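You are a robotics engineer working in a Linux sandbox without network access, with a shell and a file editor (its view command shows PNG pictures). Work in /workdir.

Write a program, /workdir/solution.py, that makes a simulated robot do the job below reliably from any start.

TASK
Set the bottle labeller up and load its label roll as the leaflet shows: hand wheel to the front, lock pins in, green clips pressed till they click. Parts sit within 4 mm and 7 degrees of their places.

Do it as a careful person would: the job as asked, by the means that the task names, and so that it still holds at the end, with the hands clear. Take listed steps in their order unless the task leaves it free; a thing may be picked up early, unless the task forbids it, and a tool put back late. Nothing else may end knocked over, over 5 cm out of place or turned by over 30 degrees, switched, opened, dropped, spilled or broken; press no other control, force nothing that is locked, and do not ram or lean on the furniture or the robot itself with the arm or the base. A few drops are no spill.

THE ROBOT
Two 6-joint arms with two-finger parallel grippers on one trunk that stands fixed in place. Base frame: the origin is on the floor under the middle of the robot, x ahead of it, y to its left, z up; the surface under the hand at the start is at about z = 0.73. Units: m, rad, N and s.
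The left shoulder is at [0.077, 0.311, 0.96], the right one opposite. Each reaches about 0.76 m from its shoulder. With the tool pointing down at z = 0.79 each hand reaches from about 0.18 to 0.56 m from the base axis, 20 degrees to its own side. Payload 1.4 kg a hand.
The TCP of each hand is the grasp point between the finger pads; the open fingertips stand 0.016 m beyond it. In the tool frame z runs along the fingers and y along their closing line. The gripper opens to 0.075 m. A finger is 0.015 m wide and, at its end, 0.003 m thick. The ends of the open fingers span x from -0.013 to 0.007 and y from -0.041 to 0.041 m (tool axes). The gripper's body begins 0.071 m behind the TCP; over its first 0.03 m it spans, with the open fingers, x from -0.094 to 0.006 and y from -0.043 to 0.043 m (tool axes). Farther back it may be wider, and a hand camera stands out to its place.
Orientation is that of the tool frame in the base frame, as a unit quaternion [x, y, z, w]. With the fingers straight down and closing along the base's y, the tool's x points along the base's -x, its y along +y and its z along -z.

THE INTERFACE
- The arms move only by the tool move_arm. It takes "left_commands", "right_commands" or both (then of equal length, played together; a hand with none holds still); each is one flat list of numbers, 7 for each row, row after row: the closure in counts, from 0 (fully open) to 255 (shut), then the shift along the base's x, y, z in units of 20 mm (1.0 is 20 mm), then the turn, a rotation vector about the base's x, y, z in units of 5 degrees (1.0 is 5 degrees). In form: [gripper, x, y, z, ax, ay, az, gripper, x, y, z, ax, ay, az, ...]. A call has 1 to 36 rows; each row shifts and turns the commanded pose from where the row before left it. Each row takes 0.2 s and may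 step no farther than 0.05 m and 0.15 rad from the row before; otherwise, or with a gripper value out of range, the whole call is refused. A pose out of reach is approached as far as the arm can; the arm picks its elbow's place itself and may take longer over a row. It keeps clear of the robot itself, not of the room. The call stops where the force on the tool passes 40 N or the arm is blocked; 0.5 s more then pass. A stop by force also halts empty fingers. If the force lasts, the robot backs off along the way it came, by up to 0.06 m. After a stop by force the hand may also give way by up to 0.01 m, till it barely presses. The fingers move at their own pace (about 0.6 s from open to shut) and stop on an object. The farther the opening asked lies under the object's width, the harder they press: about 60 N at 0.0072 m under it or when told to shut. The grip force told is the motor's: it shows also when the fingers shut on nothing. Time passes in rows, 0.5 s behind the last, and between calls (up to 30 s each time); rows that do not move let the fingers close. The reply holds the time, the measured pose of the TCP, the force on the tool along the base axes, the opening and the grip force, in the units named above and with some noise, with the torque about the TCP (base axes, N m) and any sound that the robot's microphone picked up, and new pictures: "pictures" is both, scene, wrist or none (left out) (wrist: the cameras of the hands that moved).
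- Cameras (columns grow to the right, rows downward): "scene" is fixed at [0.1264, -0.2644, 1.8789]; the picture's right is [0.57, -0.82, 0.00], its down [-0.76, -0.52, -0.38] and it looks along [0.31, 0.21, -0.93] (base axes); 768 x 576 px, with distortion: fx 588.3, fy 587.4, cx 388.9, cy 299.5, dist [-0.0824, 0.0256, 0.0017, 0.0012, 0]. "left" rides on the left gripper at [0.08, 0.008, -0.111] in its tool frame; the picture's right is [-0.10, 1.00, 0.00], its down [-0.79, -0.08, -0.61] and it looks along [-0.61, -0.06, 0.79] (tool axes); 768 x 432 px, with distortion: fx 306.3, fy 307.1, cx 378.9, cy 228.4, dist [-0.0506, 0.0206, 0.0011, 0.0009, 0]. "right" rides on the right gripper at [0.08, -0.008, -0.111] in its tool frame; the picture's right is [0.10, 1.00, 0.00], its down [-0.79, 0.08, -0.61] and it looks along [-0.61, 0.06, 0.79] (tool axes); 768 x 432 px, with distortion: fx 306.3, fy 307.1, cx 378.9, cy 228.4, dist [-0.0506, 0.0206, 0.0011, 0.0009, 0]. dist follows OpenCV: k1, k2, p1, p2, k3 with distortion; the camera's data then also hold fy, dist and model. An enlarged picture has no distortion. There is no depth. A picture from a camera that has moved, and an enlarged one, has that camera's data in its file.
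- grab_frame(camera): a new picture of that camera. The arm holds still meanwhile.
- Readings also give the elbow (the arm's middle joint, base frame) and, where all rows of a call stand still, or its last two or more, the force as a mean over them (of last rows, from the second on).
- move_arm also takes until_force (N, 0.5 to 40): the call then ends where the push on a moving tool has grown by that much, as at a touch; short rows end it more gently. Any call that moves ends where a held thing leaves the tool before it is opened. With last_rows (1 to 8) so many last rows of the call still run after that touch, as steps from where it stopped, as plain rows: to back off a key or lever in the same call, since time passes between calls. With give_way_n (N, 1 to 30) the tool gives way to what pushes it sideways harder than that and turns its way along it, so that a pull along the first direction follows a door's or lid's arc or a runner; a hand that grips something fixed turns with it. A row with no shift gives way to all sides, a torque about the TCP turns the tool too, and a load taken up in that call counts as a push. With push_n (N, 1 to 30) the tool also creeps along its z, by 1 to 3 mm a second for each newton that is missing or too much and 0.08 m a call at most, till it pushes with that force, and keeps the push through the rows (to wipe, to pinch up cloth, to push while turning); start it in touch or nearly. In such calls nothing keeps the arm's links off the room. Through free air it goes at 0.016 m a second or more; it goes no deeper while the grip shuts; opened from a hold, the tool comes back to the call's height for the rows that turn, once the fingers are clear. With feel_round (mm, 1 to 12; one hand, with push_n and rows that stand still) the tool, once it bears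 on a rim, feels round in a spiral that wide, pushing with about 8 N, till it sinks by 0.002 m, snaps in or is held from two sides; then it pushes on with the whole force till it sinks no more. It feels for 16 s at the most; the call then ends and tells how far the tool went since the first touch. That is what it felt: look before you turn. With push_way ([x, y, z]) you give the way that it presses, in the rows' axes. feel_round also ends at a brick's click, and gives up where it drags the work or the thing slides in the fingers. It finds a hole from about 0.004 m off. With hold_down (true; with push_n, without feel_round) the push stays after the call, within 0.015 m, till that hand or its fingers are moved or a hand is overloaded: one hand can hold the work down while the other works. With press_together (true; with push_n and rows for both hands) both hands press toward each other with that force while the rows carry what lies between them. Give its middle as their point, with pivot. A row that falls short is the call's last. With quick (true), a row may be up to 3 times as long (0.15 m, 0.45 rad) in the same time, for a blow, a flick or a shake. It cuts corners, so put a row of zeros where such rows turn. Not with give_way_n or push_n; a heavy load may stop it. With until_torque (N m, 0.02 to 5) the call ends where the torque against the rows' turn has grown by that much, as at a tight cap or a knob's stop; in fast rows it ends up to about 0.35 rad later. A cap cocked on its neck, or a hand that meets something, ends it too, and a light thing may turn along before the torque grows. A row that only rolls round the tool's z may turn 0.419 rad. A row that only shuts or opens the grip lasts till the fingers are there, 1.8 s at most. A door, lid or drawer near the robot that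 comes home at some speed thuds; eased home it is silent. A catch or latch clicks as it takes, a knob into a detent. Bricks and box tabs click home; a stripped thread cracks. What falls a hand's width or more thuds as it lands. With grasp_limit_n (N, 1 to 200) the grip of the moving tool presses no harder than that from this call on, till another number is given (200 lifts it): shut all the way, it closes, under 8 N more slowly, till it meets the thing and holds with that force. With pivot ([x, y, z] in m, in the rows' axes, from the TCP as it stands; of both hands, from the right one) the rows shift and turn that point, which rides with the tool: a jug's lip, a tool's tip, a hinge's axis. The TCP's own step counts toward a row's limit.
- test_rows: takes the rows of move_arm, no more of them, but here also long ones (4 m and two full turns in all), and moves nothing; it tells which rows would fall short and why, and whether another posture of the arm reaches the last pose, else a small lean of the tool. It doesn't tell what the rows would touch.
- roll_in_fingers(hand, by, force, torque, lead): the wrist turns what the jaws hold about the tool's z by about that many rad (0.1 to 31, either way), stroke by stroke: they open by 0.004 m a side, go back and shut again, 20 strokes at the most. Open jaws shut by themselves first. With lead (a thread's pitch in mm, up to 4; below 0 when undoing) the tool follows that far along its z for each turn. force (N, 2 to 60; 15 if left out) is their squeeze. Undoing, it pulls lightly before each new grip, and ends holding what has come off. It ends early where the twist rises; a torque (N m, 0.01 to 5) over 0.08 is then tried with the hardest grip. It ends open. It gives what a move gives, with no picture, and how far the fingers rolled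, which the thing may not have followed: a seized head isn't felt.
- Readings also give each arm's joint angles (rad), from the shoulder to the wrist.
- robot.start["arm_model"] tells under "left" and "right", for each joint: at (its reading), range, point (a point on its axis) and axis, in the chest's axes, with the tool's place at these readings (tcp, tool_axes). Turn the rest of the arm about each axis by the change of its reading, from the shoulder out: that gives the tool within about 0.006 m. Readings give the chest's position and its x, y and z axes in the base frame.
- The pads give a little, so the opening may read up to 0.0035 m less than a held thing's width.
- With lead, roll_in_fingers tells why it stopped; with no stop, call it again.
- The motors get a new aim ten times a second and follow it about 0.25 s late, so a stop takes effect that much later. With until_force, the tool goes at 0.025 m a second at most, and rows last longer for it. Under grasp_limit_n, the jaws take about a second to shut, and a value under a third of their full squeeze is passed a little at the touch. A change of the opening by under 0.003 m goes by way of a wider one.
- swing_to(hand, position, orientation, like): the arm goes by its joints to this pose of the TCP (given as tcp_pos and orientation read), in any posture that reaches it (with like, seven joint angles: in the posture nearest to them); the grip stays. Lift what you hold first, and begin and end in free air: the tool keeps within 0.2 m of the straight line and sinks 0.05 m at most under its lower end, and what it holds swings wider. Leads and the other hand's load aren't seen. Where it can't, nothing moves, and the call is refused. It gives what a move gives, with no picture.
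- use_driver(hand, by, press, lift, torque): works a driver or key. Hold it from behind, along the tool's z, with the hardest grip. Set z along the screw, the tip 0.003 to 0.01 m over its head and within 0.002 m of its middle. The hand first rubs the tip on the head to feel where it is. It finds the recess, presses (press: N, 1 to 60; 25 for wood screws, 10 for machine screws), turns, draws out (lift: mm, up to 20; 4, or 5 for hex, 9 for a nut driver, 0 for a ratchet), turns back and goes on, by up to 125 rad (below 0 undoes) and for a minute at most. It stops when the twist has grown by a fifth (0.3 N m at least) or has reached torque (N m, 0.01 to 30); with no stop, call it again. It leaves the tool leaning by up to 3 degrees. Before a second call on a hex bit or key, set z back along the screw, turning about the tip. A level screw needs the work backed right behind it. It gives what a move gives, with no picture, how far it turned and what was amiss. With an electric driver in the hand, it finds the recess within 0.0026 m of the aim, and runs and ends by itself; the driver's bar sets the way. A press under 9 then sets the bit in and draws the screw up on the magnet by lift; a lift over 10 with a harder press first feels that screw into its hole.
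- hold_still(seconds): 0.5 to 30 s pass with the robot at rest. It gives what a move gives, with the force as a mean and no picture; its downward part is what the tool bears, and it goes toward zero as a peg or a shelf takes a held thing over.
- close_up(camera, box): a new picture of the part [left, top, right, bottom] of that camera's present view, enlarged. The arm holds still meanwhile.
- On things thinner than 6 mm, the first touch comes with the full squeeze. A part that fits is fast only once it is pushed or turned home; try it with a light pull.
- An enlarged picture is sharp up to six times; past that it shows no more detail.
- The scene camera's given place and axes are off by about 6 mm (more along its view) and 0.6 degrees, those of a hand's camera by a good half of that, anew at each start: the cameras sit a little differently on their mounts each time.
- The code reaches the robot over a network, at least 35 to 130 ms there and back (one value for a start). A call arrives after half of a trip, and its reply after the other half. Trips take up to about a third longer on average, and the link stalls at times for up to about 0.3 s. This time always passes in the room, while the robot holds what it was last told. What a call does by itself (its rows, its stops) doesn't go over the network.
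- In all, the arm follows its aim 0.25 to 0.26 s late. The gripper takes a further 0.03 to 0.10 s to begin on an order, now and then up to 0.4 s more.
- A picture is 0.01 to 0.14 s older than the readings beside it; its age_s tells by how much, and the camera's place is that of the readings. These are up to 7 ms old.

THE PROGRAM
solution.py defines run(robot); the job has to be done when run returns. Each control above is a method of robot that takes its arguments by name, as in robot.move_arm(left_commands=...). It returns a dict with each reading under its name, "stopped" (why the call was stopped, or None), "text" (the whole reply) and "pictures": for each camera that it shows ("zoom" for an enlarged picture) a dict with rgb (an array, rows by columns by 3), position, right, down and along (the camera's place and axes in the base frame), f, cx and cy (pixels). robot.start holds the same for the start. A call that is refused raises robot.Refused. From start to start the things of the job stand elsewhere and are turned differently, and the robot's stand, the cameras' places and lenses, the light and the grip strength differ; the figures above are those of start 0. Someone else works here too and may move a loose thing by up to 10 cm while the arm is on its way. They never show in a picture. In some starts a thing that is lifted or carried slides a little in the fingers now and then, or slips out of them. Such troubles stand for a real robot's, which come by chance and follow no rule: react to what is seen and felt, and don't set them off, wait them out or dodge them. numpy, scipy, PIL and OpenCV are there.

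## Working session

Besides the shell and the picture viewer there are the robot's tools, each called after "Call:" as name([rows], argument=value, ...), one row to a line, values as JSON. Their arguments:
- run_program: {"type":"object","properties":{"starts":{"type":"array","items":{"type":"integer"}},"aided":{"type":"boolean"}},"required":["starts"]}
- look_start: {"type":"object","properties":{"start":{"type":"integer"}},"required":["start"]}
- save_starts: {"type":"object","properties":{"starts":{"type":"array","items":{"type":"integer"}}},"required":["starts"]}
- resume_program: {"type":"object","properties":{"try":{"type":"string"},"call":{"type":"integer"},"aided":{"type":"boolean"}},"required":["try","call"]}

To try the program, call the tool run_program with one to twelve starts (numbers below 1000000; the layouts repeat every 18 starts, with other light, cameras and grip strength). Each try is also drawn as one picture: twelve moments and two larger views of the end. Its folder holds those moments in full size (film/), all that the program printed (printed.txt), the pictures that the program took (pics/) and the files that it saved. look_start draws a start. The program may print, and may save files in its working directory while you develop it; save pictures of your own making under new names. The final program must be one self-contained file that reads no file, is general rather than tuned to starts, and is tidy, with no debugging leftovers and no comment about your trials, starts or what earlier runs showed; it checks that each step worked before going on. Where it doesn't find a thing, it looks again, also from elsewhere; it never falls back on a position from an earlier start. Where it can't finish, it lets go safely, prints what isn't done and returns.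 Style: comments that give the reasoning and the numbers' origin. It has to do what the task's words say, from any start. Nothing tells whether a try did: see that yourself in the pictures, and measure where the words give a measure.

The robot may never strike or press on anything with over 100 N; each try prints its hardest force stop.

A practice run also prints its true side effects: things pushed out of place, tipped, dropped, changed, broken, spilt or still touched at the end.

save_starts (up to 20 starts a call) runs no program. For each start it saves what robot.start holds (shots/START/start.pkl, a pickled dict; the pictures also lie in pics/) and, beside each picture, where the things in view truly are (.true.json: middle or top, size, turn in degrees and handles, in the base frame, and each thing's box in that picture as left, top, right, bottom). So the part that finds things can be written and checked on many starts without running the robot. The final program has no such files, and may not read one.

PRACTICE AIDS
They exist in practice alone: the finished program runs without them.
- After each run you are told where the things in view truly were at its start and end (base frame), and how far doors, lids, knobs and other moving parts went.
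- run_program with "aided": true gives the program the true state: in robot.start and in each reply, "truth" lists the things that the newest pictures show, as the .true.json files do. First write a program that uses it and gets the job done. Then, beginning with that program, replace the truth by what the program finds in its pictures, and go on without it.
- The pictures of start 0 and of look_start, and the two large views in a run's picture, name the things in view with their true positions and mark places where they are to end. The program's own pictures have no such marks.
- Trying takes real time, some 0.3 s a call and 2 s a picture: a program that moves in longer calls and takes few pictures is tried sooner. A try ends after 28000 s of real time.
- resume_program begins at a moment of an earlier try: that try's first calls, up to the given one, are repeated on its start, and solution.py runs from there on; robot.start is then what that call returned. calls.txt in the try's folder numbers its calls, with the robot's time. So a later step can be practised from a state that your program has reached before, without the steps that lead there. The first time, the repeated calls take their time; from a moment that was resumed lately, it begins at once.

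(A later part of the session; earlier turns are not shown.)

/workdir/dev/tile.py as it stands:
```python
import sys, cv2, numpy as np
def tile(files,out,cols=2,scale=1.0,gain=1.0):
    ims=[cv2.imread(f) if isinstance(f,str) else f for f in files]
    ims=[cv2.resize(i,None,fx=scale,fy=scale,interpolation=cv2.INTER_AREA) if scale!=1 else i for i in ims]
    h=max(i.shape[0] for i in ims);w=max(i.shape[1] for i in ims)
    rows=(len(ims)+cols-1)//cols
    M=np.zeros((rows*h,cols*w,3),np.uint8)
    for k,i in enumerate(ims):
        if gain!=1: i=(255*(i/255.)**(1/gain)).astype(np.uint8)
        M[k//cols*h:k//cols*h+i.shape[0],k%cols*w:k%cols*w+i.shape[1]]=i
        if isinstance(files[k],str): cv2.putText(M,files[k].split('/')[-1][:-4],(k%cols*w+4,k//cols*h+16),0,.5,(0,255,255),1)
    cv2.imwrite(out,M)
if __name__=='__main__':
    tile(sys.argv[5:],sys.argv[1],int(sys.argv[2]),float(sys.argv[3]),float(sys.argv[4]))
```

```bash
cd /workdir; awk '/p_orange_roller/{f=1} /is not where it was/{if(f&&n++>=0){print; exit}} f' runs/035_start118/log.txt | grep -E "^(held|  snap|   truth|close|MISH|FINAL|seen)" | sed -e 's/  */ /g; s/\[ /[/g' | head -34 | cut -c1-100; python3 dev/tile.py /tmp/a.png 2 1 1 runs/035_start118/s04{2,3,4,8}.jpg
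```

```text
 snap 40
 snap 41
close in True [-0.7 0.5 -0.2 0.4 -0.3 0.1]
close in True [-1.1 -0.4 0.1 0.4 -0.3 -0.1]
held 0.94 429 [-0.5 -0. 0.3 -0.1 -1.4 -0.1]
 snap 42
held 0.94 426 [-2.3 -0.3 5.5 1.3 -1.7 0. ]
 snap 43
 truth-est [-0.5 4.9 -7.5] elbow 1.26
held 0.90 432 [0.1 -0.1 -0.3 -1.1 0. -0.3]
 snap 44
 truth-est [-1.6 4.7 -6.3] elbow 1.25
held 0.88 426 [0.1 0. -0. -0. -0.1 -0.1]
 snap 45
 truth-est [1.5 4.6 -6.6] elbow 1.25
held 0.88 429 [0. 0. -0. 0. -0. 0.]
 snap 46
 truth-est [1.3 4.7 -6.7] elbow 1.25
held 0.89 428 [0. 0. -0.1 0. -0. 0. ]
 snap 47
 truth-est [0.7 4.4 -6.1] elbow 1.20
held 0.94 350 [-0. 0.9 -0.3 1.2 0. 0.6]
 snap 48
 truth-est [0.4 3.6 -6.8] elbow 1.14
seen [-0.2 0.6 9.3 1.2 0.3 0.6]
held 0.89 422 [0.4 0. -1. 0.3 0.3 -0.1]
 snap 49
 truth-est [0.2 3.7 -5.4] elbow 1.21
held 0.93 422 [0.1 -0.8 -0.2 -1.3 0.1 -0.4]
 snap 50
 truth-est [0.6 4.5 -4.9] elbow 1.22
held 0.90 429 [0.1 -0.1 0. -0.2 -0.1 -0. ]
 snap 51
 truth-est [0.1 4.2 -4.5] elbow 1.22
```

View /tmp/a.png

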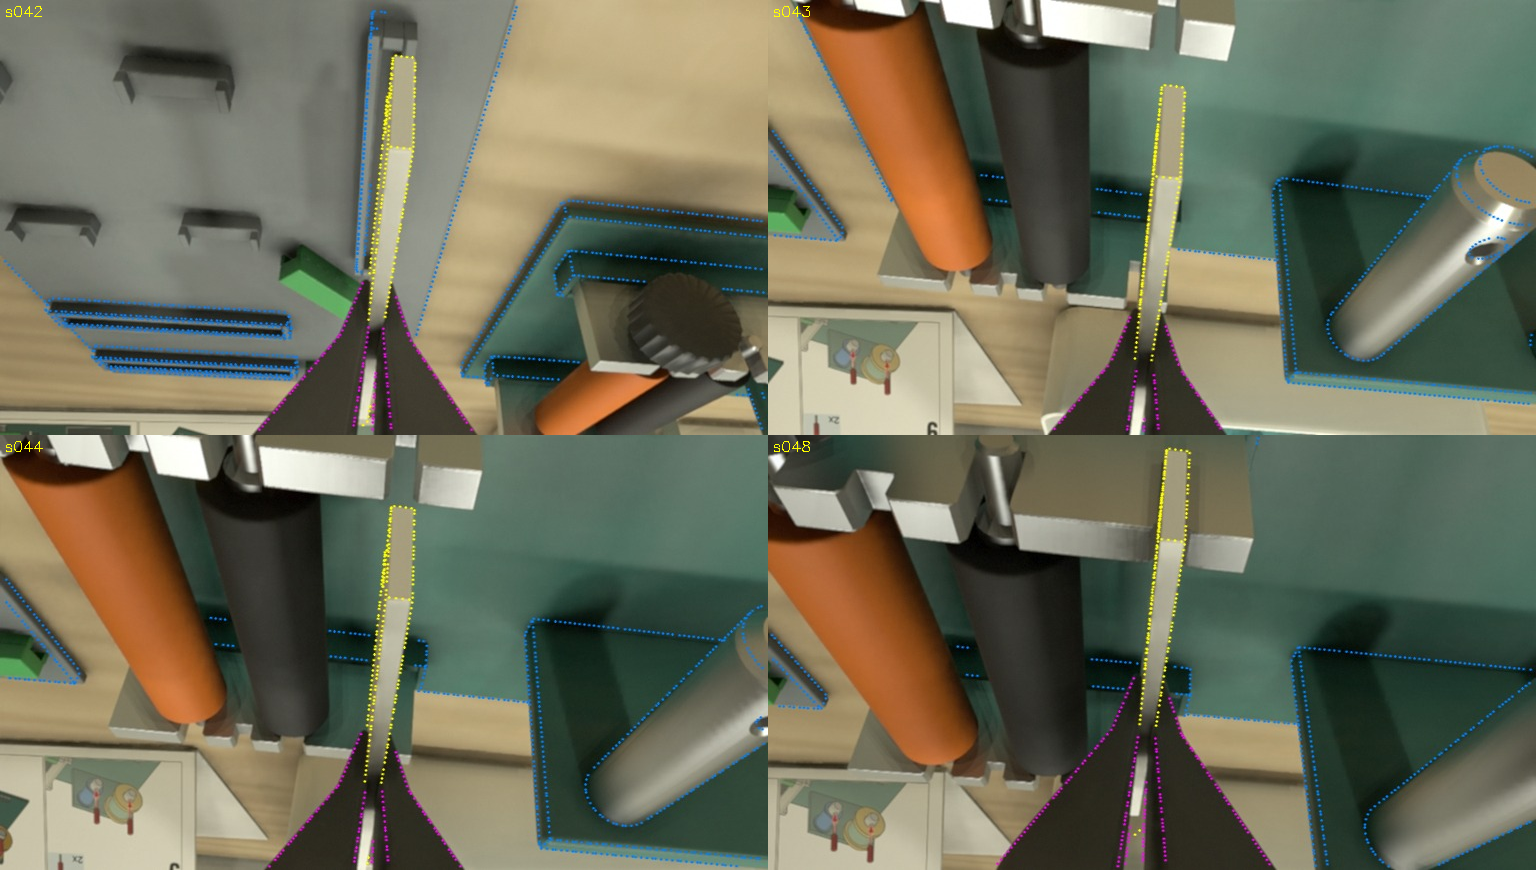

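```bash
cd /workdir; ls; wc -l src/*; cat build.sh
```

```text
__pycache__
build.sh
dev
mont.py
pics
rect.py
runs
shots
solution.py
src
start0
    90 src/10_geom.py
   141 src/20_shape.py
   191 src/30_parts.py
   304 src/40_vision.py
   198 src/50_arm.py
   202 src/55_bench.py
   214 src/60_hand.py
   210 src/70_plan.py
   309 src/80_work.py
   216 src/90_job.py
  2075 total
#!/bin/bash
# usage: build.sh [dev file appended]
cd /workdir; cat src/[0-9]*.py > solution.py
for f in "$@"; do cat $f >> solution.py; done
python3 -m py_compile solution.py
```

```bash
cd /workdir; cat src/80_work.py
```

```text
# ---------------------------------------------------------------------------------------------
# Taking a part and fitting it
# ---------------------------------------------------------------------------------------------

def tolerance(tool, point, shift_mm, turn_deg, axes):
    """The pose errors at the tool that keep a point, which rides with it, within these bounds."""
    carry = np.eye(6)
    carry[:3, 3:] = skew(point - tool[:3, 3])
    return carry @ spread(shift_mm, turn_deg, axes) @ carry.T


def sight(hand, thing, doubt, neighbours=False):
    """Look at a lying part and correct its pose. What is no longer there is struck off and looked for."""
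    bench = hand.bench
    view = hand.view(box_of(thing.shape, thing.T))
    hand.find_fingers(view)
    if hand.bearings(view, bench.landmarks()):
        bench.follow_boards(view)
    elif not hand.bearings(view, [thing]):
        doubt = doubt + hand.drift.at(hand.q)[1]
    there = bench.inspect(view, thing, doubt)
    snap(view, [thing], bench)
    if not there:
        bench.lose(thing)
    for other in list(bench.things) if neighbours else ():
        if other is not thing and not other.fitted and np.linalg.norm(other.T[:3, 3] - thing.T[:3, 3]) < 0.12:
            if bench.inspect(view, other, spread(3, 2), least=0.5, seen=0.7) == 0:
                bench.lose(other)
                hand.find_parts(view, [other.kind])
    if not there:
        hand.find_parts(view, [thing.kind])
        raise Mishap('the %s is not where it was' % thing.kind.name)


def over(hand, thing, grip, height):
    """The tool's pose so far back from a grip."""
    tool = thing.T @ grip @ inv(hand.fingers)
    return shifted(tool, height * retreat(tool))


def approach(hand, thing, seat):
    """Bring the open fingers over the part, for a grip that suits the seat. Returns that grip."""
    kind = thing.kind

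    def go(height):
        cost, T, grip = plan(hand, thing, seat)
        if not np.isfinite(cost):
            raise Mishap('the %s lies so that it can\'t be taken for its place' % kind.name)
        note('plan', cost, np.arctan2(grip[0, 2], -grip[2, 2]) / DEG)
        thing.T = T
        hand.travel(over(hand, thing, grip, height))
        return grip

    hand.closure = hand.closure_for(kind.width + 2 * kind.clearance)
    go(LOOKOUT)
    sight(hand, thing, spread(6, 4), neighbours=True)
    for _ in range(3):
        grip = go(HOVER)
        sight(hand, thing, spread(2.5, 2))
        if np.linalg.norm(difference(hand.tool(), over(hand, thing, grip, HOVER)) * Chain.LEVER) < 0.02:
            return grip
    raise Mishap('the %s looks different each time' % kind.name)


def take(hand, thing, grip):
    """Grip the part and lift it, unless it is on its shaft already."""
    kind = thing.kind

    def close_in(height, bounds):
        tool = over(hand, thing, grip, height)
        hand.glide(tool)
        done = hand.settle(hand.posture(tool, hand.q)[0], tolerance(tool, apply(tool, PAD), bounds, 1, thing.T[:3, :3]))
        note('close in', done, difference(hand.tool(), tool) / np.repeat([MM, DEG], 3))
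        miss = np.linalg.norm(apply(hand.tool(), PAD) - apply(tool, PAD))
        if miss > 7 * MM:
            raise Mishap('the fingers did not get round the %s' % kind.name)
        return miss

    hand.bench.misses.append(thing.T @ grip)        # unless it succeeds
    close_in(HOVER, (3, 1.2, 6))
    if close_in(0, (1.8, 1.2, 1.2)) > 2.3 * MM:
        # A finger may have landed on a holder beside the part. Less open, it slips in between.
        hand.open_to(kind.width + 2 * MM)
        close_in(0, (1.8, 2, 1.2))
    hold = inv(hand.tool()) @ thing.T
    hand.open_to(0, 4)
    note('gap', hand.gap / MM, hand.reply[hand.side + '_gripper_force'])
    if not -4 * MM < hand.gap - kind.width < 2 * MM:
        hand.open_to(kind.width + 2 * kind.clearance)
        raise Mishap('the fingers missed the %s' % kind.name)
    hand.bench.misses.pop()
    # The pads square the part up and centre it; along them it stays as it was.
    slip = difference(inv(hand.fingers) @ hold @ grip, np.eye(4)) * (1, 0, 1, 0, 1, 0)
    hand.held, hand.hold, hand.grip = thing, hand.fingers @ twist(slip, np.zeros(3)) @ inv(grip), grip
    hand.unladen, hand.taken_at = hand.sag.copy(), hand.tool()
    if not hand.bench.seat.threads(thing.T):
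        hand.glide(shifted(hand.tool(), kind.lift * EZ))
        hand.back_off(35 * MM)
    view = hand.view(box_of(thing.shape, hand.tool() @ hand.hold))
    hand.find_held(view, spread(2, (3, 1.5, 3)))
    snap(view, [thing.at(view.camera @ inv(hand.mount) @ hand.hold)], hand.bench)


def put_back(hand):
    """Lay a part down where it was taken. If it can't be guided there by sight, let it go just above."""
    thing = hand.held
    try:
        Fitting(hand, resting_place(thing.kind, thing.T)).run()
    except Mishap:
        if hand.held:
            hand.travel(shifted(hand.taken_at, (thing.kind.lift + 20 * MM) * EZ))
            hand.glide(shifted(hand.taken_at, 6 * MM * EZ))
            hand.let_go()


class Fitting:
    """The moves that bring a held part into its seat."""

    def __init__(self, hand, seat):
        self.hand, self.seat, self.thing = hand, seat, hand.held
        self.axes = seat.goal[:3, :3]

    def tool(self, stage):
        """The tool's pose that holds the part at this stage."""
        hand, T = self.hand, self.seat.at(*stage)
        return upright(self.thing.kind, T, T @ hand.grip @ inv(hand.fingers) @ hand.hold) @ inv(hand.hold)

    def posture(self, stage):
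        return self.hand.posture(self.tool(stage), self.hand.q)[0]

    def nose(self):
        """The middle of the part's leading end."""
        return apply(self.hand.tool() @ self.hand.hold, self.thing.shape.half * (self.axes.T @ self.seat.way))

    def offset(self):
        """From the goal to the part, in the goal's axes."""
        T = self.hand.tool() @ self.hand.hold
        return np.kron(np.eye(2), self.axes.T) @ difference(T, upright(self.thing.kind, self.seat.goal, T))

    def short(self):
        return -self.offset()[:3] @ self.axes.T @ self.seat.way / MM

    def report(self, what):
        note(what, self.offset() / np.repeat([MM, DEG], 3))

    def look(self, doubt):
        """At the held part, and at what it is to go to."""
        hand, thing, bench = self.hand, self.thing, self.hand.bench
        view = hand.view(np.vstack([box_of(thing.shape, T) for T in (hand.tool() @ hand.hold, self.seat.at(*self.seat.mouth))]))
        hand.find_held(view, doubt)
        hand.bearings(view, bench.labeller() if self.seat.final else bench.landmarks())
        snap(view, [thing.at(view.camera @ inv(hand.mount) @ hand.hold)], hand.bench)
        check(hand, hand.tool() @ hand.hold, thing.kind)

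    def line_up(self):
        """Come to rest just before the mouth. If the way is down, then on the arc along which the shoulder
        alone swings the part in."""
        hand, seat = self.hand, self.seat
        for turn in range(4):
            self.look(spread(2.5, 3) if turn == 0 else spread(0.7, 0.7))
            if self.seat.downward:
                swing = np.eye(6)[1] / -hand.J[2, 1]
                bounds = tolerance(hand.tool(), self.nose(), (0.7, 0.8, 0.8), (1, 1.5, 0.45), self.axes)
                bounds += np.outer(hand.J @ swing, hand.J @ swing) * (2 * MM) ** 2
                target = self.posture(seat.mouth) - 5 * MM * swing
            else:
                bounds = tolerance(hand.tool(), self.nose(), (2.5, 1.2, 1.2), (3, 1.2, 1), self.axes)
                target = self.posture((seat.mouth[0] + 5, 0, 0))
            miss = hand.J @ (target - hand.q)
            self.report('line up')
            if miss @ np.linalg.solve(bounds, miss) < (2 if seat.final else 12):
                break
            hand.settle(target, bounds)

    def engage(self):
        """Only the shoulder moves, in small steps, so that the other joints stay as they were set."""
        hand = self.hand
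        aim = hand.q + hand.sag
        aim[1] += hand.BAND[1]
        for _ in range(10):
            if self.short() < self.seat.mouth[0] - 2.5 or (aim - hand.q - hand.sag)[1] > hand.BAND[1] + 0.025:
                break
            aim[1] += 0.007
            hand.play([aim])
        self.report('engaged')

    def shove(self, stage, force, rows=4, drag=np.zeros(3)):
        hand = self.hand
        end = self.posture(stage)
        rows = max(int(np.linalg.norm(hand.J[:3] @ (end - hand.q)) / (3 * MM)), rows)
        hand.shove(np.linspace(hand.q, end, rows), force * self.seat.way + drag, self.nose())
        self.report('shoved %.0f %.0f %.0f %.1f' % (*stage, force))

    def advance(self, stage):
        """Go on in short shoves, so that the force stays low if the part is blocked. Did it get there?"""
        stuck, step = 0, 8
        for _ in range(12):
            before = self.short()
            if before < stage[0] + 1 or stuck == 2:
                break
            self.shove((max(before - step, stage[0]), *stage[1:]), 1.5 + 1.5 * stuck)
            stuck = stuck + 1 if before - self.short() < 2 else 0
            step = 8 if stuck or self.seat.downward else 25
        return self.short() < stage[0] + self.seat.slack

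    def slide(self, behind, tip):
        """Sideways under a light push, so that the part drops in where it can. Friction holds the soft wrist
        back by 5 mm for each newton, so what is missing is made up for by more drag."""
        level, drag = self.short(), np.zeros(3)
        side = np.sign(behind * MM - self.offset()[0])
        for _ in range(5):
            self.shove((max(level - 2, 0), behind, tip), 0.5, 8, drag)
            miss = (np.array([behind, 0, 0]) - self.offset()[:3] / MM) * (1, 1, 0)
            if side * miss[0] < 2 or self.short() < level - 2.5:
                break
            drag += self.axes @ np.clip(miss / 4, -1.5, 1.5)

    def push(self):
        seat = self.seat
        _, behind, tip = seat.mouth
        if seat.stroke:
            self.advance((seat.stroke[0], behind, tip))
            self.slide(seat.stroke[1], tip)
        for side in (-1, 1, 0):
            if self.advance((0, 0, 0)) or not seat.sweep * side:
                break
            self.slide(seat.sweep * side, 0)
        if seat.final and self.short() < seat.slack + 1.5:
            # The links give by 2 mm before the readings show it, so push on a little.
            self.shove((max(self.short() - 3, -2), 0, 0), 4 if seat.kind is CLIP else 2)
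        self.hand.relax()

    def seated(self):
        self.look(spread(1.5, 3))
        self.report('seen')
        aside = np.linalg.norm(np.cross(self.offset()[:3] / MM, self.axes.T @ self.seat.way))
        return aside < (10 if not self.seat.final else 6.5 if self.seat.kind is CLIP else 4.5) and self.short() < self.seat.slack + 1.5

    def withdraw(self):
        self.hand.glide(shifted(self.hand.tool(), min(self.short() - self.seat.clear[0], 0) * MM * self.seat.way))

    def attempt(self):
        """Bring the part in, or else back out again."""
        hand, seated = self.hand, False
        hand.glide(self.tool(self.seat.clear))
        try:
            self.line_up()
            if self.seat.downward:
                self.engage()
            self.push()
            seated = hand.snapped or self.seated()
        finally:
            if hand.held and not seated:
                self.withdraw()
        return seated

    def run(self):
        hand, seat, thing = self.hand, self.seat, self.thing
        if seat.threads(hand.tool() @ hand.hold):
            self.push()
        else:
            hand.travel(self.tool((seat.clear[0] + 15, *seat.clear[1:])))
            self.look(spread(3.5, 3))
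            if not any(self.attempt() for _ in range(5)):
                raise Mishap('the %s does not go in' % thing.kind.name)
        hand.let_go()
        thing.T = seat.goal
        sight(hand, thing, spread(3, 3))
        note('FINAL', seat.name, difference(thing.T, upright(thing.kind, seat.goal, thing.T)) / np.repeat([MM, DEG], 3))


def confirm(hand, thing, seat):
    """Check that a part sits in its place. The fingers that hold a clip meet the plate before it snaps, so it
    is pressed afterwards; until it has snapped it stands a millimetre proud."""
    for _ in range(3 if thing.kind is CLIP else 0):
        if seat.holds(thing) and not hand.snapped:
            press(hand, thing)
    proud = thing.kind is CLIP and (thing.T - seat.goal)[2, 3] > 0.5 * MM
    if not hand.snapped and (proud or not seat.holds(thing)):
        raise Mishap('the %s did not stay in its place' % thing.kind.name)
    thing.T, thing.fitted = seat.goal, True


def press(hand, thing):
    """Press a part home from above with the shut fingertips, till it snaps."""
    axes = hand.bench.base.T[:3, :3]
    R = axes @ rot(-EY * 25 * DEG) @ DOWN
    tip = apply(hand.fingers, (6 * MM, 0, 16 * MM))
    top = apply(thing.T, (0, 0, thing.shape.middle[2] + thing.shape.half[2]))

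    def above(height):
        return pose(top + height * EZ - R @ tip, R)

    hand.closure = 255
    hand.glide(above(22 * MM))
    hand.bearings(hand.view(box_of(thing.shape, thing.T)), hand.bench.labeller())
    hand.glide(above(5 * MM))
    hand.settle(hand.posture(above(5 * MM), hand.q)[0], tolerance(above(0), top, (1.2, 3, 2), 3, axes))
    for force in (1.5, 4, 8, 14):
        hand.shove(np.linspace(hand.q, hand.posture(above(-1 * MM), hand.q)[0], 4), -force * EZ, top, shake=0)
        note('press', force, hand.reply[hand.side + '_force'], (apply(hand.tool(), tip) - top) / MM)
        if hand.snapped:
            break
    hand.play(np.linspace(hand.aim, hand.q + hand.sag, 4))
    hand.glide(above(30 * MM))
    sight(hand, thing, spread(2.5, 3))
    note('PRESSED', hand.snapped, thing.T[:3, 3] / MM)
```

```bash
cd /workdir; cat src/90_job.py; cat src/60_hand.py
```

```text
# ---------------------------------------------------------------------------------------------
# The job
# ---------------------------------------------------------------------------------------------

class Job:
    # Places to look at the table from: x, y toward the hand's own side, and the lean in degrees. The
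    # first is also where a hand waits. The later ones see behind what hides things from the first two.
    LOOKOUTS = ((0.27, 0.4, 19), (0.27, 0.14, 19), (0.3, 0.28, 3), (0.42, 0.42, 12), (0.4, 0.16, 15), (0.38, 0.02, 15),
                (0.3, 0.58, 15))
    TRIES = 10       # for each step

    def __init__(self, robot):
        self.bench = Bench()
        self.hands = [Hand(robot, side, self.bench) for side in ('right', 'left')]
        self.busy = None        # the hand that is not at its waiting place

    def go(self, hand, lookout):
        x, y, lean = lookout
        hand.travel(pose((x, y if hand.side == 'left' else -y, TABLE + 0.23), rot(-EY * lean * DEG) @ DOWN))

    def use(self, hand):
        """Only one hand works at a time."""
        if self.busy not in (None, hand):
            self.go(self.busy, self.LOOKOUTS[0])
        self.busy = hand

    def views(self, hands):
        """From one lookout after the other."""
        for lookouts in (self.LOOKOUTS[:2], self.LOOKOUTS[2:]):
            for hand in hands:
                self.use(hand)
                hand.closure = 0
                for lookout in lookouts:
                    self.go(hand, lookout)
                    yield hand, hand.view()

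    def find_labeller(self):
        """Each hand's camera is off by some degrees. The labeller stands level on the table, at the place
        for which those errors are the likeliest."""
        shape, sightings = base_shape(), []
        rests = [pose(rotation=rot(EZ * yaw * DEG)) for yaw in range(-24, 25, 6)]
        for hand, view in self.views(self.hands):
            seen = view.locate(shape, rests, grid((0.35, 0.7), (-0.3, 0.3), 0.012), spread((12, 12, 20), 4), blur=7)
            if seen is not None:
                sightings.append((hand, hand.q, hand.T, inv(seen) @ hand.T))
            if len(sightings) >= 4:
                break
        if len(sightings) < 2:
            raise Mishap('the labeller was not found')

        def base(place):
            return pose((*place[:2], TABLE), rot(EZ * place[2]))

        def errors(place):
            return np.concatenate([np.linalg.solve(np.linalg.cholesky(hand.drift.at(q)[1]), difference(base(place) @ tool, read))
                                   for hand, q, read, tool in sightings])

        self.bench.base = Body(shape, base(least_squares(errors, (0.5, 0, 0)).x))
        note('BASE', self.bench.base.T[:3, 3] / MM, rotvec(self.bench.base.T[:3, :3]) / DEG)
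        for hand, q, read, tool in sightings:
            hand.drift.add(q, difference(self.bench.base.T @ tool, read), spread(1.5, 0.3))

    def search(self, kinds):
        """Look round until the boards and all parts of these kinds are found."""
        bench = self.bench
        for hand, view in self.views(sorted(self.hands, key=lambda hand: hand is not self.busy)):
            if hand.bearings(view, bench.landmarks()):
                bench.find_boards(view)
                hand.find_parts(view, kinds)
            if len(bench.boards) == len(BOARDS) and not set(kinds) & set(bench.missing()):
                break

    def loose(self, kind):
        return [thing for thing in self.bench.things if thing.kind is kind and not thing.fitted]

    def choose(self, seat, things):
        """The hand and the part for which the step is the easiest, and its cost."""
        best = np.inf, None, None
        for hand in sorted(self.hands, key=lambda hand: abs(hand.chain.point[0, 1] - seat.goal[1, 3])):
            for thing in things:
                # The hand looks and reaches in from the front, so the part in front goes first.
                extra = 20 * (thing.T[0, 3] - min(other.T[0, 3] for other in things)) + 0.5 * (hand is not self.busy)
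                cost = plan(hand, thing, seat, best[0] - extra)[0] + extra
                best = min(best, (cost, hand, thing), key=lambda way: way[0])
        return best

    def detour(self, seat, thing):
        """A free place where a part can be laid down turned, to be taken anew."""
        kind, ways = thing.kind, []
        for spot in self.bench.free_spots(thing):
            places = [resting_place(kind, shifted(kind.rest(up, yaw), spot))
                      for up in kind.lays for yaw in range(0, 30 if up is kind.axis else 360, 30)]
            places = [place for place in places if self.bench.has_room(thing, place.goal)]
            ways += zip(detours(self.hands, thing, seat, places), places) if places else []
            if any(cost < 4 * DETOUR for cost, _ in ways):
                break
        for cost, place in sorted(ways, key=lambda way: way[0])[:5]:
            first, hand, _ = self.choose(place, [thing])
            if np.isfinite(cost + first):
                return cost, hand, thing, place
        return np.inf, None, None, None

    def route(self, seat):
        """Which hand takes which part where. A part for which no grip suits its seat makes a detour."""
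        things = self.loose(seat.kind)
        things = [thing for thing in things if seat.contains(thing.T)] or things
        way = *self.choose(seat, things), seat
        if way[0] > 3 * DETOUR and not any(seat.threads(thing.T) for thing in things):
            way = min(way, *(self.detour(seat, thing) for thing in things), key=lambda way: way[0])
        note('route', seat.name, way[0], way[1] and way[1].side, way[3] and way[3].name)
        if not np.isfinite(way[0]):
            for thing in things:        # it may have been seen wrongly, so it is looked for again
                self.bench.lose(thing)
            raise Mishap('the %s lies so that no hand can take it' % seat.kind.name)
        return way[1:]

    def recover(self):
        """Get clear of whatever the hand is at, and lay back what it holds."""
        hand = self.busy
        if hand.held and self.bench.seat.threads(hand.tool() @ hand.hold):
            hand.held.T = hand.tool() @ hand.hold
            hand.let_go()
        elif hand.T[2, 3] < TABLE + 0.15:
            hand.back_off(30 * MM)
        if hand.held:
            put_back(hand)

    def attempt(self, name, step):
        """Try a step until it says that it is done, and set things right after each mishap."""
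        troubled = False
        for _ in range(self.TRIES):
            try:
                if troubled:
                    self.recover()
                troubled = False
                if step():
                    return True
            except Mishap as mishap:
                print('%s: %s' % (name, mishap))
                note('MISHAP', name, mishap)
                checkpoint('m_' + name, self)
                troubled = True
        return False

    def survey(self):
        for hand in self.hands:
            self.busy = hand
            self.go(hand, self.LOOKOUTS[0])
        self.find_labeller()
        self.search(KINDS)
        return True

    def bring(self, hand, thing, place):
        self.use(hand)
        grip = approach(hand, thing, place)
        if not place.holds(thing):
            take(hand, thing, grip)
            checkpoint('t_' + place.name, self)
            Fitting(hand, place).run()

    def make_way(self, seat, later):
        """What lies close to the labeller may be out of reach once the seat is filled. It is moved first."""
        bench, goals = self.bench, {step.kind: step for step in later[::-1] if step.kind is not seat.kind}
        for thing in list(bench.things):
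            if thing.kind in goals and not thing.fitted and np.linalg.norm((thing.T - seat.goal)[:3, 3]) < 0.2:
                goal = goals[thing.kind]
                bench.things.append(Thing(seat.kind, seat.goal))
                then = self.choose(goal, [thing])[0]
                bench.things.pop()
                note('make way', seat.name, thing.kind.name, then)
                if then > DETOUR and then > self.choose(goal, [thing])[0] + DETOUR / 2:
                    cost, *way = self.detour(goal, thing)
                    if np.isfinite(cost):
                        self.bring(*way)
        return True

    def fill(self, seat):
        if not self.loose(seat.kind):
            self.search([seat.kind])
        if not self.loose(seat.kind):
            raise Mishap('the %s was not found' % seat.kind.name)
        hand, thing, place = self.route(seat)
        self.bring(hand, thing, place)
        if place is seat:
            confirm(hand, thing, seat)
        return place is seat

    def leave(self):
        if self.busy.held:
            self.recover()
        self.go(self.busy, self.LOOKOUTS[0])
        return True

    def run(self):
        if self.attempt('looking round', self.survey):
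            checkpoint('survey', self)
            self.assemble(0)
        else:
            print('Nothing is done.')
        self.attempt('leaving', self.leave)

    def assemble(self, first):
        steps = seats(self.bench.base.T)
        for k, seat in enumerate(steps[first:], first):
            self.bench.seat = seat
            for hand in self.hands:
                hand.snapped = False
            self.attempt('making way', lambda: self.make_way(seat, steps[k + 1:]))
            if not self.attempt(seat.name, lambda: self.fill(seat)):
                print('Not done: %s.' % ', '.join(step.name for step in steps[k:]))
                break
            checkpoint('p_' + seat.name, self)


def run(robot):
    Job(robot).run()
# ---------------------------------------------------------------------------------------------
# Hands: where the tool truly is, what its camera sees, and where it may go
# ---------------------------------------------------------------------------------------------

def retreat(tools):
    """The way up from a grip: it slants back with the hand, which spares reach."""
    return unit(EZ - tools[..., :3, 2])


class Drift:
    """How the tool's true pose differs from the read one: a Gaussian process over the postures."""
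    REACH = np.array([0.6, 0.5, 0.5, 0.6, 0.6, 1.5])        # rad over which the error changes

    def __init__(self, chain):
        self.chain = chain
        self.postures, self.errors, self.noises = [], [], []

    def _kernel(self, a, b):
        def factors(postures):
            # A shift of the whole arm, a shift in the tool's frame, and turns about the joints' axes.
            T, J = self.chain.forward(postures)
            F = np.zeros((len(T), 6, 12))
            F[:, :3, :3], F[:, :3, 3:6] = 8 * MM * np.eye(3), 3 * MM * T[:, :3, :3]
            F[:, 3:, 6:] = J[:, 3:] * np.array([1, 1, 1, 2, 2.5, 5]) * DEG
            return F.reshape(-1, 12)
        apart = (((np.array(a)[:, None] - np.array(b)) / self.REACH) ** 2).sum(2)
        return (factors(a) @ factors(b).T + np.kron(np.exp(-0.5 * apart), spread(5, 1.2))
                + np.kron(np.exp(-20 * apart), spread(0.7, 0.2)))

    def add(self, q, error, noise):
        self.postures, self.errors, self.noises = (old[-39:] + [new] for old, new in zip(
            (self.postures, self.errors, self.noises), (q, error, noise)))
        # Load and play change the error between visits, so the newest look counts the most.
        stale = [noise + min(age, 6) * spread(0.4, 0.1) for age, noise in enumerate(self.noises[::-1])][::-1]
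        self.inverse = np.linalg.inv(self._kernel(self.postures, self.postures) + block_diag(*stale))

    def at(self, q):
        """The error and its covariance."""
        prior = self._kernel([q], [q])
        if not self.postures:
            return np.zeros(6), prior
        link = self._kernel([q], self.postures)
        gain = link @ self.inverse
        return gain @ np.ravel(self.errors), prior - gain @ link.T


class Hand(Arm):
    """Its pose is reckoned from its camera; the fingers and what they hold are measured in the pictures."""

    def __init__(self, robot, side, bench):
        super().__init__(robot, side)
        self.bench = bench
        self.mount = inv(self.T) @ Picture(robot.start['pictures'][side]).given
        self.drift = Drift(self.chain)
        self.fingers = np.eye(4)                # in the tool's frame
        self.fingers_known = False
        self.held = None
        self.hold, self.grip = None, None       # the part in the tool's frame; the fingers as meant in the part's
        self.unladen, self.taken_at = None, None

    def play(self, aims):
        done = super().play(aims)
        if self.held and self.gap < max(self.held.kind.width - 8 * MM, 1.5 * MM):
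            thing, self.held = self.held, None
            self.bench.lose(thing)
            raise Mishap('the %s slipped out of the fingers' % thing.kind.name)
        return done

    def tool(self, q=None):
        q = self.q if q is None else q
        return moved(self.chain.forward(q)[0], self.drift.at(q)[0])

    def posture(self, tool, seed=None):
        """The reading at which the tool truly has this pose, and its room within the joint limits."""
        q, room = self.chain.inverse(tool, seed)
        for _ in range(2):
            q, room = self.chain.inverse(moved(tool, -self.drift.at(q)[0]), q)
        return q, room

    def view(self, zoom=None):
        """A picture, and an enlarged one of the middle of these points."""
        wide = Picture(self.call('grab_frame', camera=self.side)['pictures'][self.side])
        camera, pictures = self.tool() @ self.mount, [wide]
        if zoom is not None:
            pixels = wide.project(apply(inv(camera), zoom))
            half = wide.size / 2 * np.clip(np.max((np.ptp(pixels, axis=0) + 70) / wide.size), 0.2, 0.6)
            middle = np.clip((pixels.min(0) + pixels.max(0)) / 2, half, wide.size - half)
            box = np.r_[middle - half, middle + half].astype(int).tolist()
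            pictures.append(Picture(self.call('close_up', camera=self.side, box=box)['pictures']['zoom']))
        riders = [Body(finger_shape(self.gap / MM), inv(self.mount) @ self.fingers, 1 * MM)]
        if self.held:
            riders.append(Body(self.held.shape, inv(self.mount) @ self.hold, 2 * MM))
        return View(pictures, camera, riders)

    def find_fingers(self, view):
        """The camera sits a few mm off its given place, which the open fingers in its picture reveal."""
        alone = View(view.pictures, self.mount)
        doubt = spread(1, 0.1) if self.fingers_known else spread(4, 0.35)
        motion, _, share, _ = alone.fit([Body(view.riders[0].shape, self.fingers)], doubt, pivot=self.mount[:3, 3])
        note('fingers', share, apply(motion @ self.fingers, (0, 0, 0)) / MM)
        if share > 0.5:
            self.fingers, self.fingers_known = motion @ self.fingers, True
            view.riders[0].T = inv(self.mount) @ self.fingers

    def bearings(self, view, landmarks):
        """Fit the landmarks to learn where the camera truly is."""
        others = self.bench.bodies([*landmarks, self.held])
        tool = self.tool()
        doubt = 2 * self.drift.at(self.q)[1] + spread(1.5, 0.4)
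        motion, covariance, share, count = view.fit(landmarks, doubt, others, tool[:3, 3])
        note('bearings', share, count, difference(inv(motion) @ tool, tool) / np.repeat([MM, DEG], 3))
        if share < 0.58 or count < 60:
            return False
        self.drift.add(self.q, difference(inv(motion) @ tool, self.T), covariance + spread(0.05, 0.02))
        view.camera = self.tool() @ self.mount
        return True

    def find_held(self, view, doubt):
        """Fit what the fingers hold; the doubt is in its own axes. If that matches poorly, it may have slid far."""
        tool = view.camera @ inv(self.mount)
        alone = View(view.pictures, self.mount, view.riders[:1])
        others = [Body(body.shape, inv(tool) @ body.T, 1.5 * MM) for body in self.bench.bodies([self.held])]
        B = np.kron(np.eye(2), self.hold[:3, :3])
        best = 0, self.hold
        for hold, covariance, edge in ((self.hold, B @ doubt @ B.T, 0),
                                       (self.fingers @ inv(self.grip), spread((6, 1.5, 6), (3, 12, 3)), 0.08)):
            if best[0] < 0.78:
                motion, _, share, count = alone.fit([Body(self.held.shape, hold)], covariance, others, apply(self.fingers, PAD))
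                note('held', share, count, B.T @ difference(motion @ hold, self.hold) / np.repeat([MM, DEG], 3))
                best = max(best, (share - edge, motion @ hold), key=lambda row: row[0])
        if best[0] < 0.45:
            snap(view, [self.held.at(tool @ self.hold)], self.bench)
            raise Mishap('the %s is not seen in the fingers' % self.held.kind.name)
        self.hold = best[1]
        view.riders[1].T = inv(self.mount) @ self.hold

    def find_parts(self, view, kinds):
        """Look for the missing parts of these kinds, and check each find in an enlarged picture."""
        bench = self.bench
        for kind in (kind for kind in bench.missing() if kind in kinds):
            for thing in (Thing(kind, T) for T in bench.candidates(view, kind)):
                if kind not in bench.missing() or bench.overlaps(thing) or view.seen(thing, bench.bodies()) < 0.45:
                    continue
                close = self.view(box_of(kind.shape, thing.T))
                match = bench.inspect(close, thing, spread((4, 4, 2.5), 3), least=0.7)
                tinted = [close.tint(thing, bench.bodies(), colour) > share for colour, share in kind.tints.items()]
                # If the edges match very well, one of a part's colours will do: the others may face away.
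                if match and (all(tinted) or match > 0.88 and any(tinted)) and not bench.overlaps(thing):
                    note('FOUND', kind.name, thing.T[:3, 3] / MM, is_true(thing))
                    bench.things.append(thing)

    def let_go(self):
        """Mostly there is little room to open. On a shaft there is more, and the leaving fingers would drag
        along whatever they brush."""
        clearance = 14 * MM if self.bench.seat.threads(self.tool() @ self.hold) else 3 * MM
        thing, self.held, self.sag = self.held, None, self.unladen
        self.closure = self.closure_for(thing.kind.width + 2 * clearance)
        self.relax(3)
        self.back_off(40 * MM)

    def back_off(self, distance):
        self.glide(shifted(self.tool(), distance * retreat(self.tool())))

    def glide(self, tool, step=6 * MM):
        """In a straight line."""
        start = self.tool()
        way = difference(tool, start)
        count = int(max(np.linalg.norm(way[:3]) / step, np.linalg.norm(way[3:]) / (6 * step))) + 1
        end = self.chain.forward(self.posture(tool, self.q)[0])[0]
        way = difference(end, self.T)
        self.follow(self.chain.inverse([moved(self.T, way * (k + 1) / count) for k in range(count)], self.q)[0])

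    def travel(self, tool):
        """By the joints to a pose, over whatever is in the way."""
        target = self.posture(tool)[0]
        if (np.linalg.norm(difference(self.tool(target), tool) * Chain.LEVER) > 0.03
                or self.bench.spare(tool[None] @ self.fingers, self.gap, [self.held])[0] < -0.015):
            raise Mishap('the %s hand can\'t get to where it should be' % self.side)
        points, needed = hand_points(round(self.gap / MM))
        if self.held:
            load = apply(self.hold, self.held.shape.corners[::3])
            points, needed = np.vstack([points, load]), np.r_[needed, np.full(len(load), 3 * MM)]
        ends = np.array([self.q, target])
        tools = self.chain.forward(ends)[0]
        best = None
        for height in TABLE + np.array([0, 0.1, 0.13, 0.16, 0.19, 0.22]):
            stops = [ends[0], *(self._raised(q, height) for q in ends), ends[1]]
            path = np.vstack([self._stretch(a, b) for a, b in zip(stops, stops[1:])])
            poses = np.array([self.tool(q) for q in path])
            spare = (self.bench.room(points @ poses[:, :3, :3].swapaxes(1, 2) + poses[:, None, :3, 3], [self.held], 0.04)
                     - needed).min(1)
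            # Fast moves cut corners by up to 2 cm; near the ends there may be less room than that.
            away = np.min([np.linalg.norm(poses[:, :3, 3] - T[:3, 3], axis=1) for T in tools], axis=0)
            lack = np.max(np.minimum(0.025, 0.5 * away) - spare)
            if best is None or lack < best[0]:
                best = lack, path
            if lack <= 0:
                break
        self.follow(best[1])

    def _raised(self, q, height):
        """The posture with the tool at least this high, drawn in as far as the elbow needs it."""
        T = self.chain.forward(q)[0]
        inward = unit((self.chain.point[0] - T[:3, 3]) * (1, 1, 0))
        rise = max(height - T[2, 3], 0)
        postures, room = self.chain.inverse([shifted(T, rise * (EZ + k * inward)) for k in np.linspace(0, 1, 6)], q)
        return postures[np.argmax((room > 0) & (postures[:, 2] >= min(q[2], Chain.EASY) - 0.05))]

    def _stretch(self, start, end):
        """Postures on the line between two, a row apart."""
        speed = self.chain.forward(np.linspace(start, end, 5))[1] @ (end - start)
        count = int(np.max(np.linalg.norm(speed.reshape(-1, 2, 3), axis=2) / (0.025, 0.1)) + 0.99)
        return np.linspace(start, end, count + 1)[1:] if count else np.array([end])
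```

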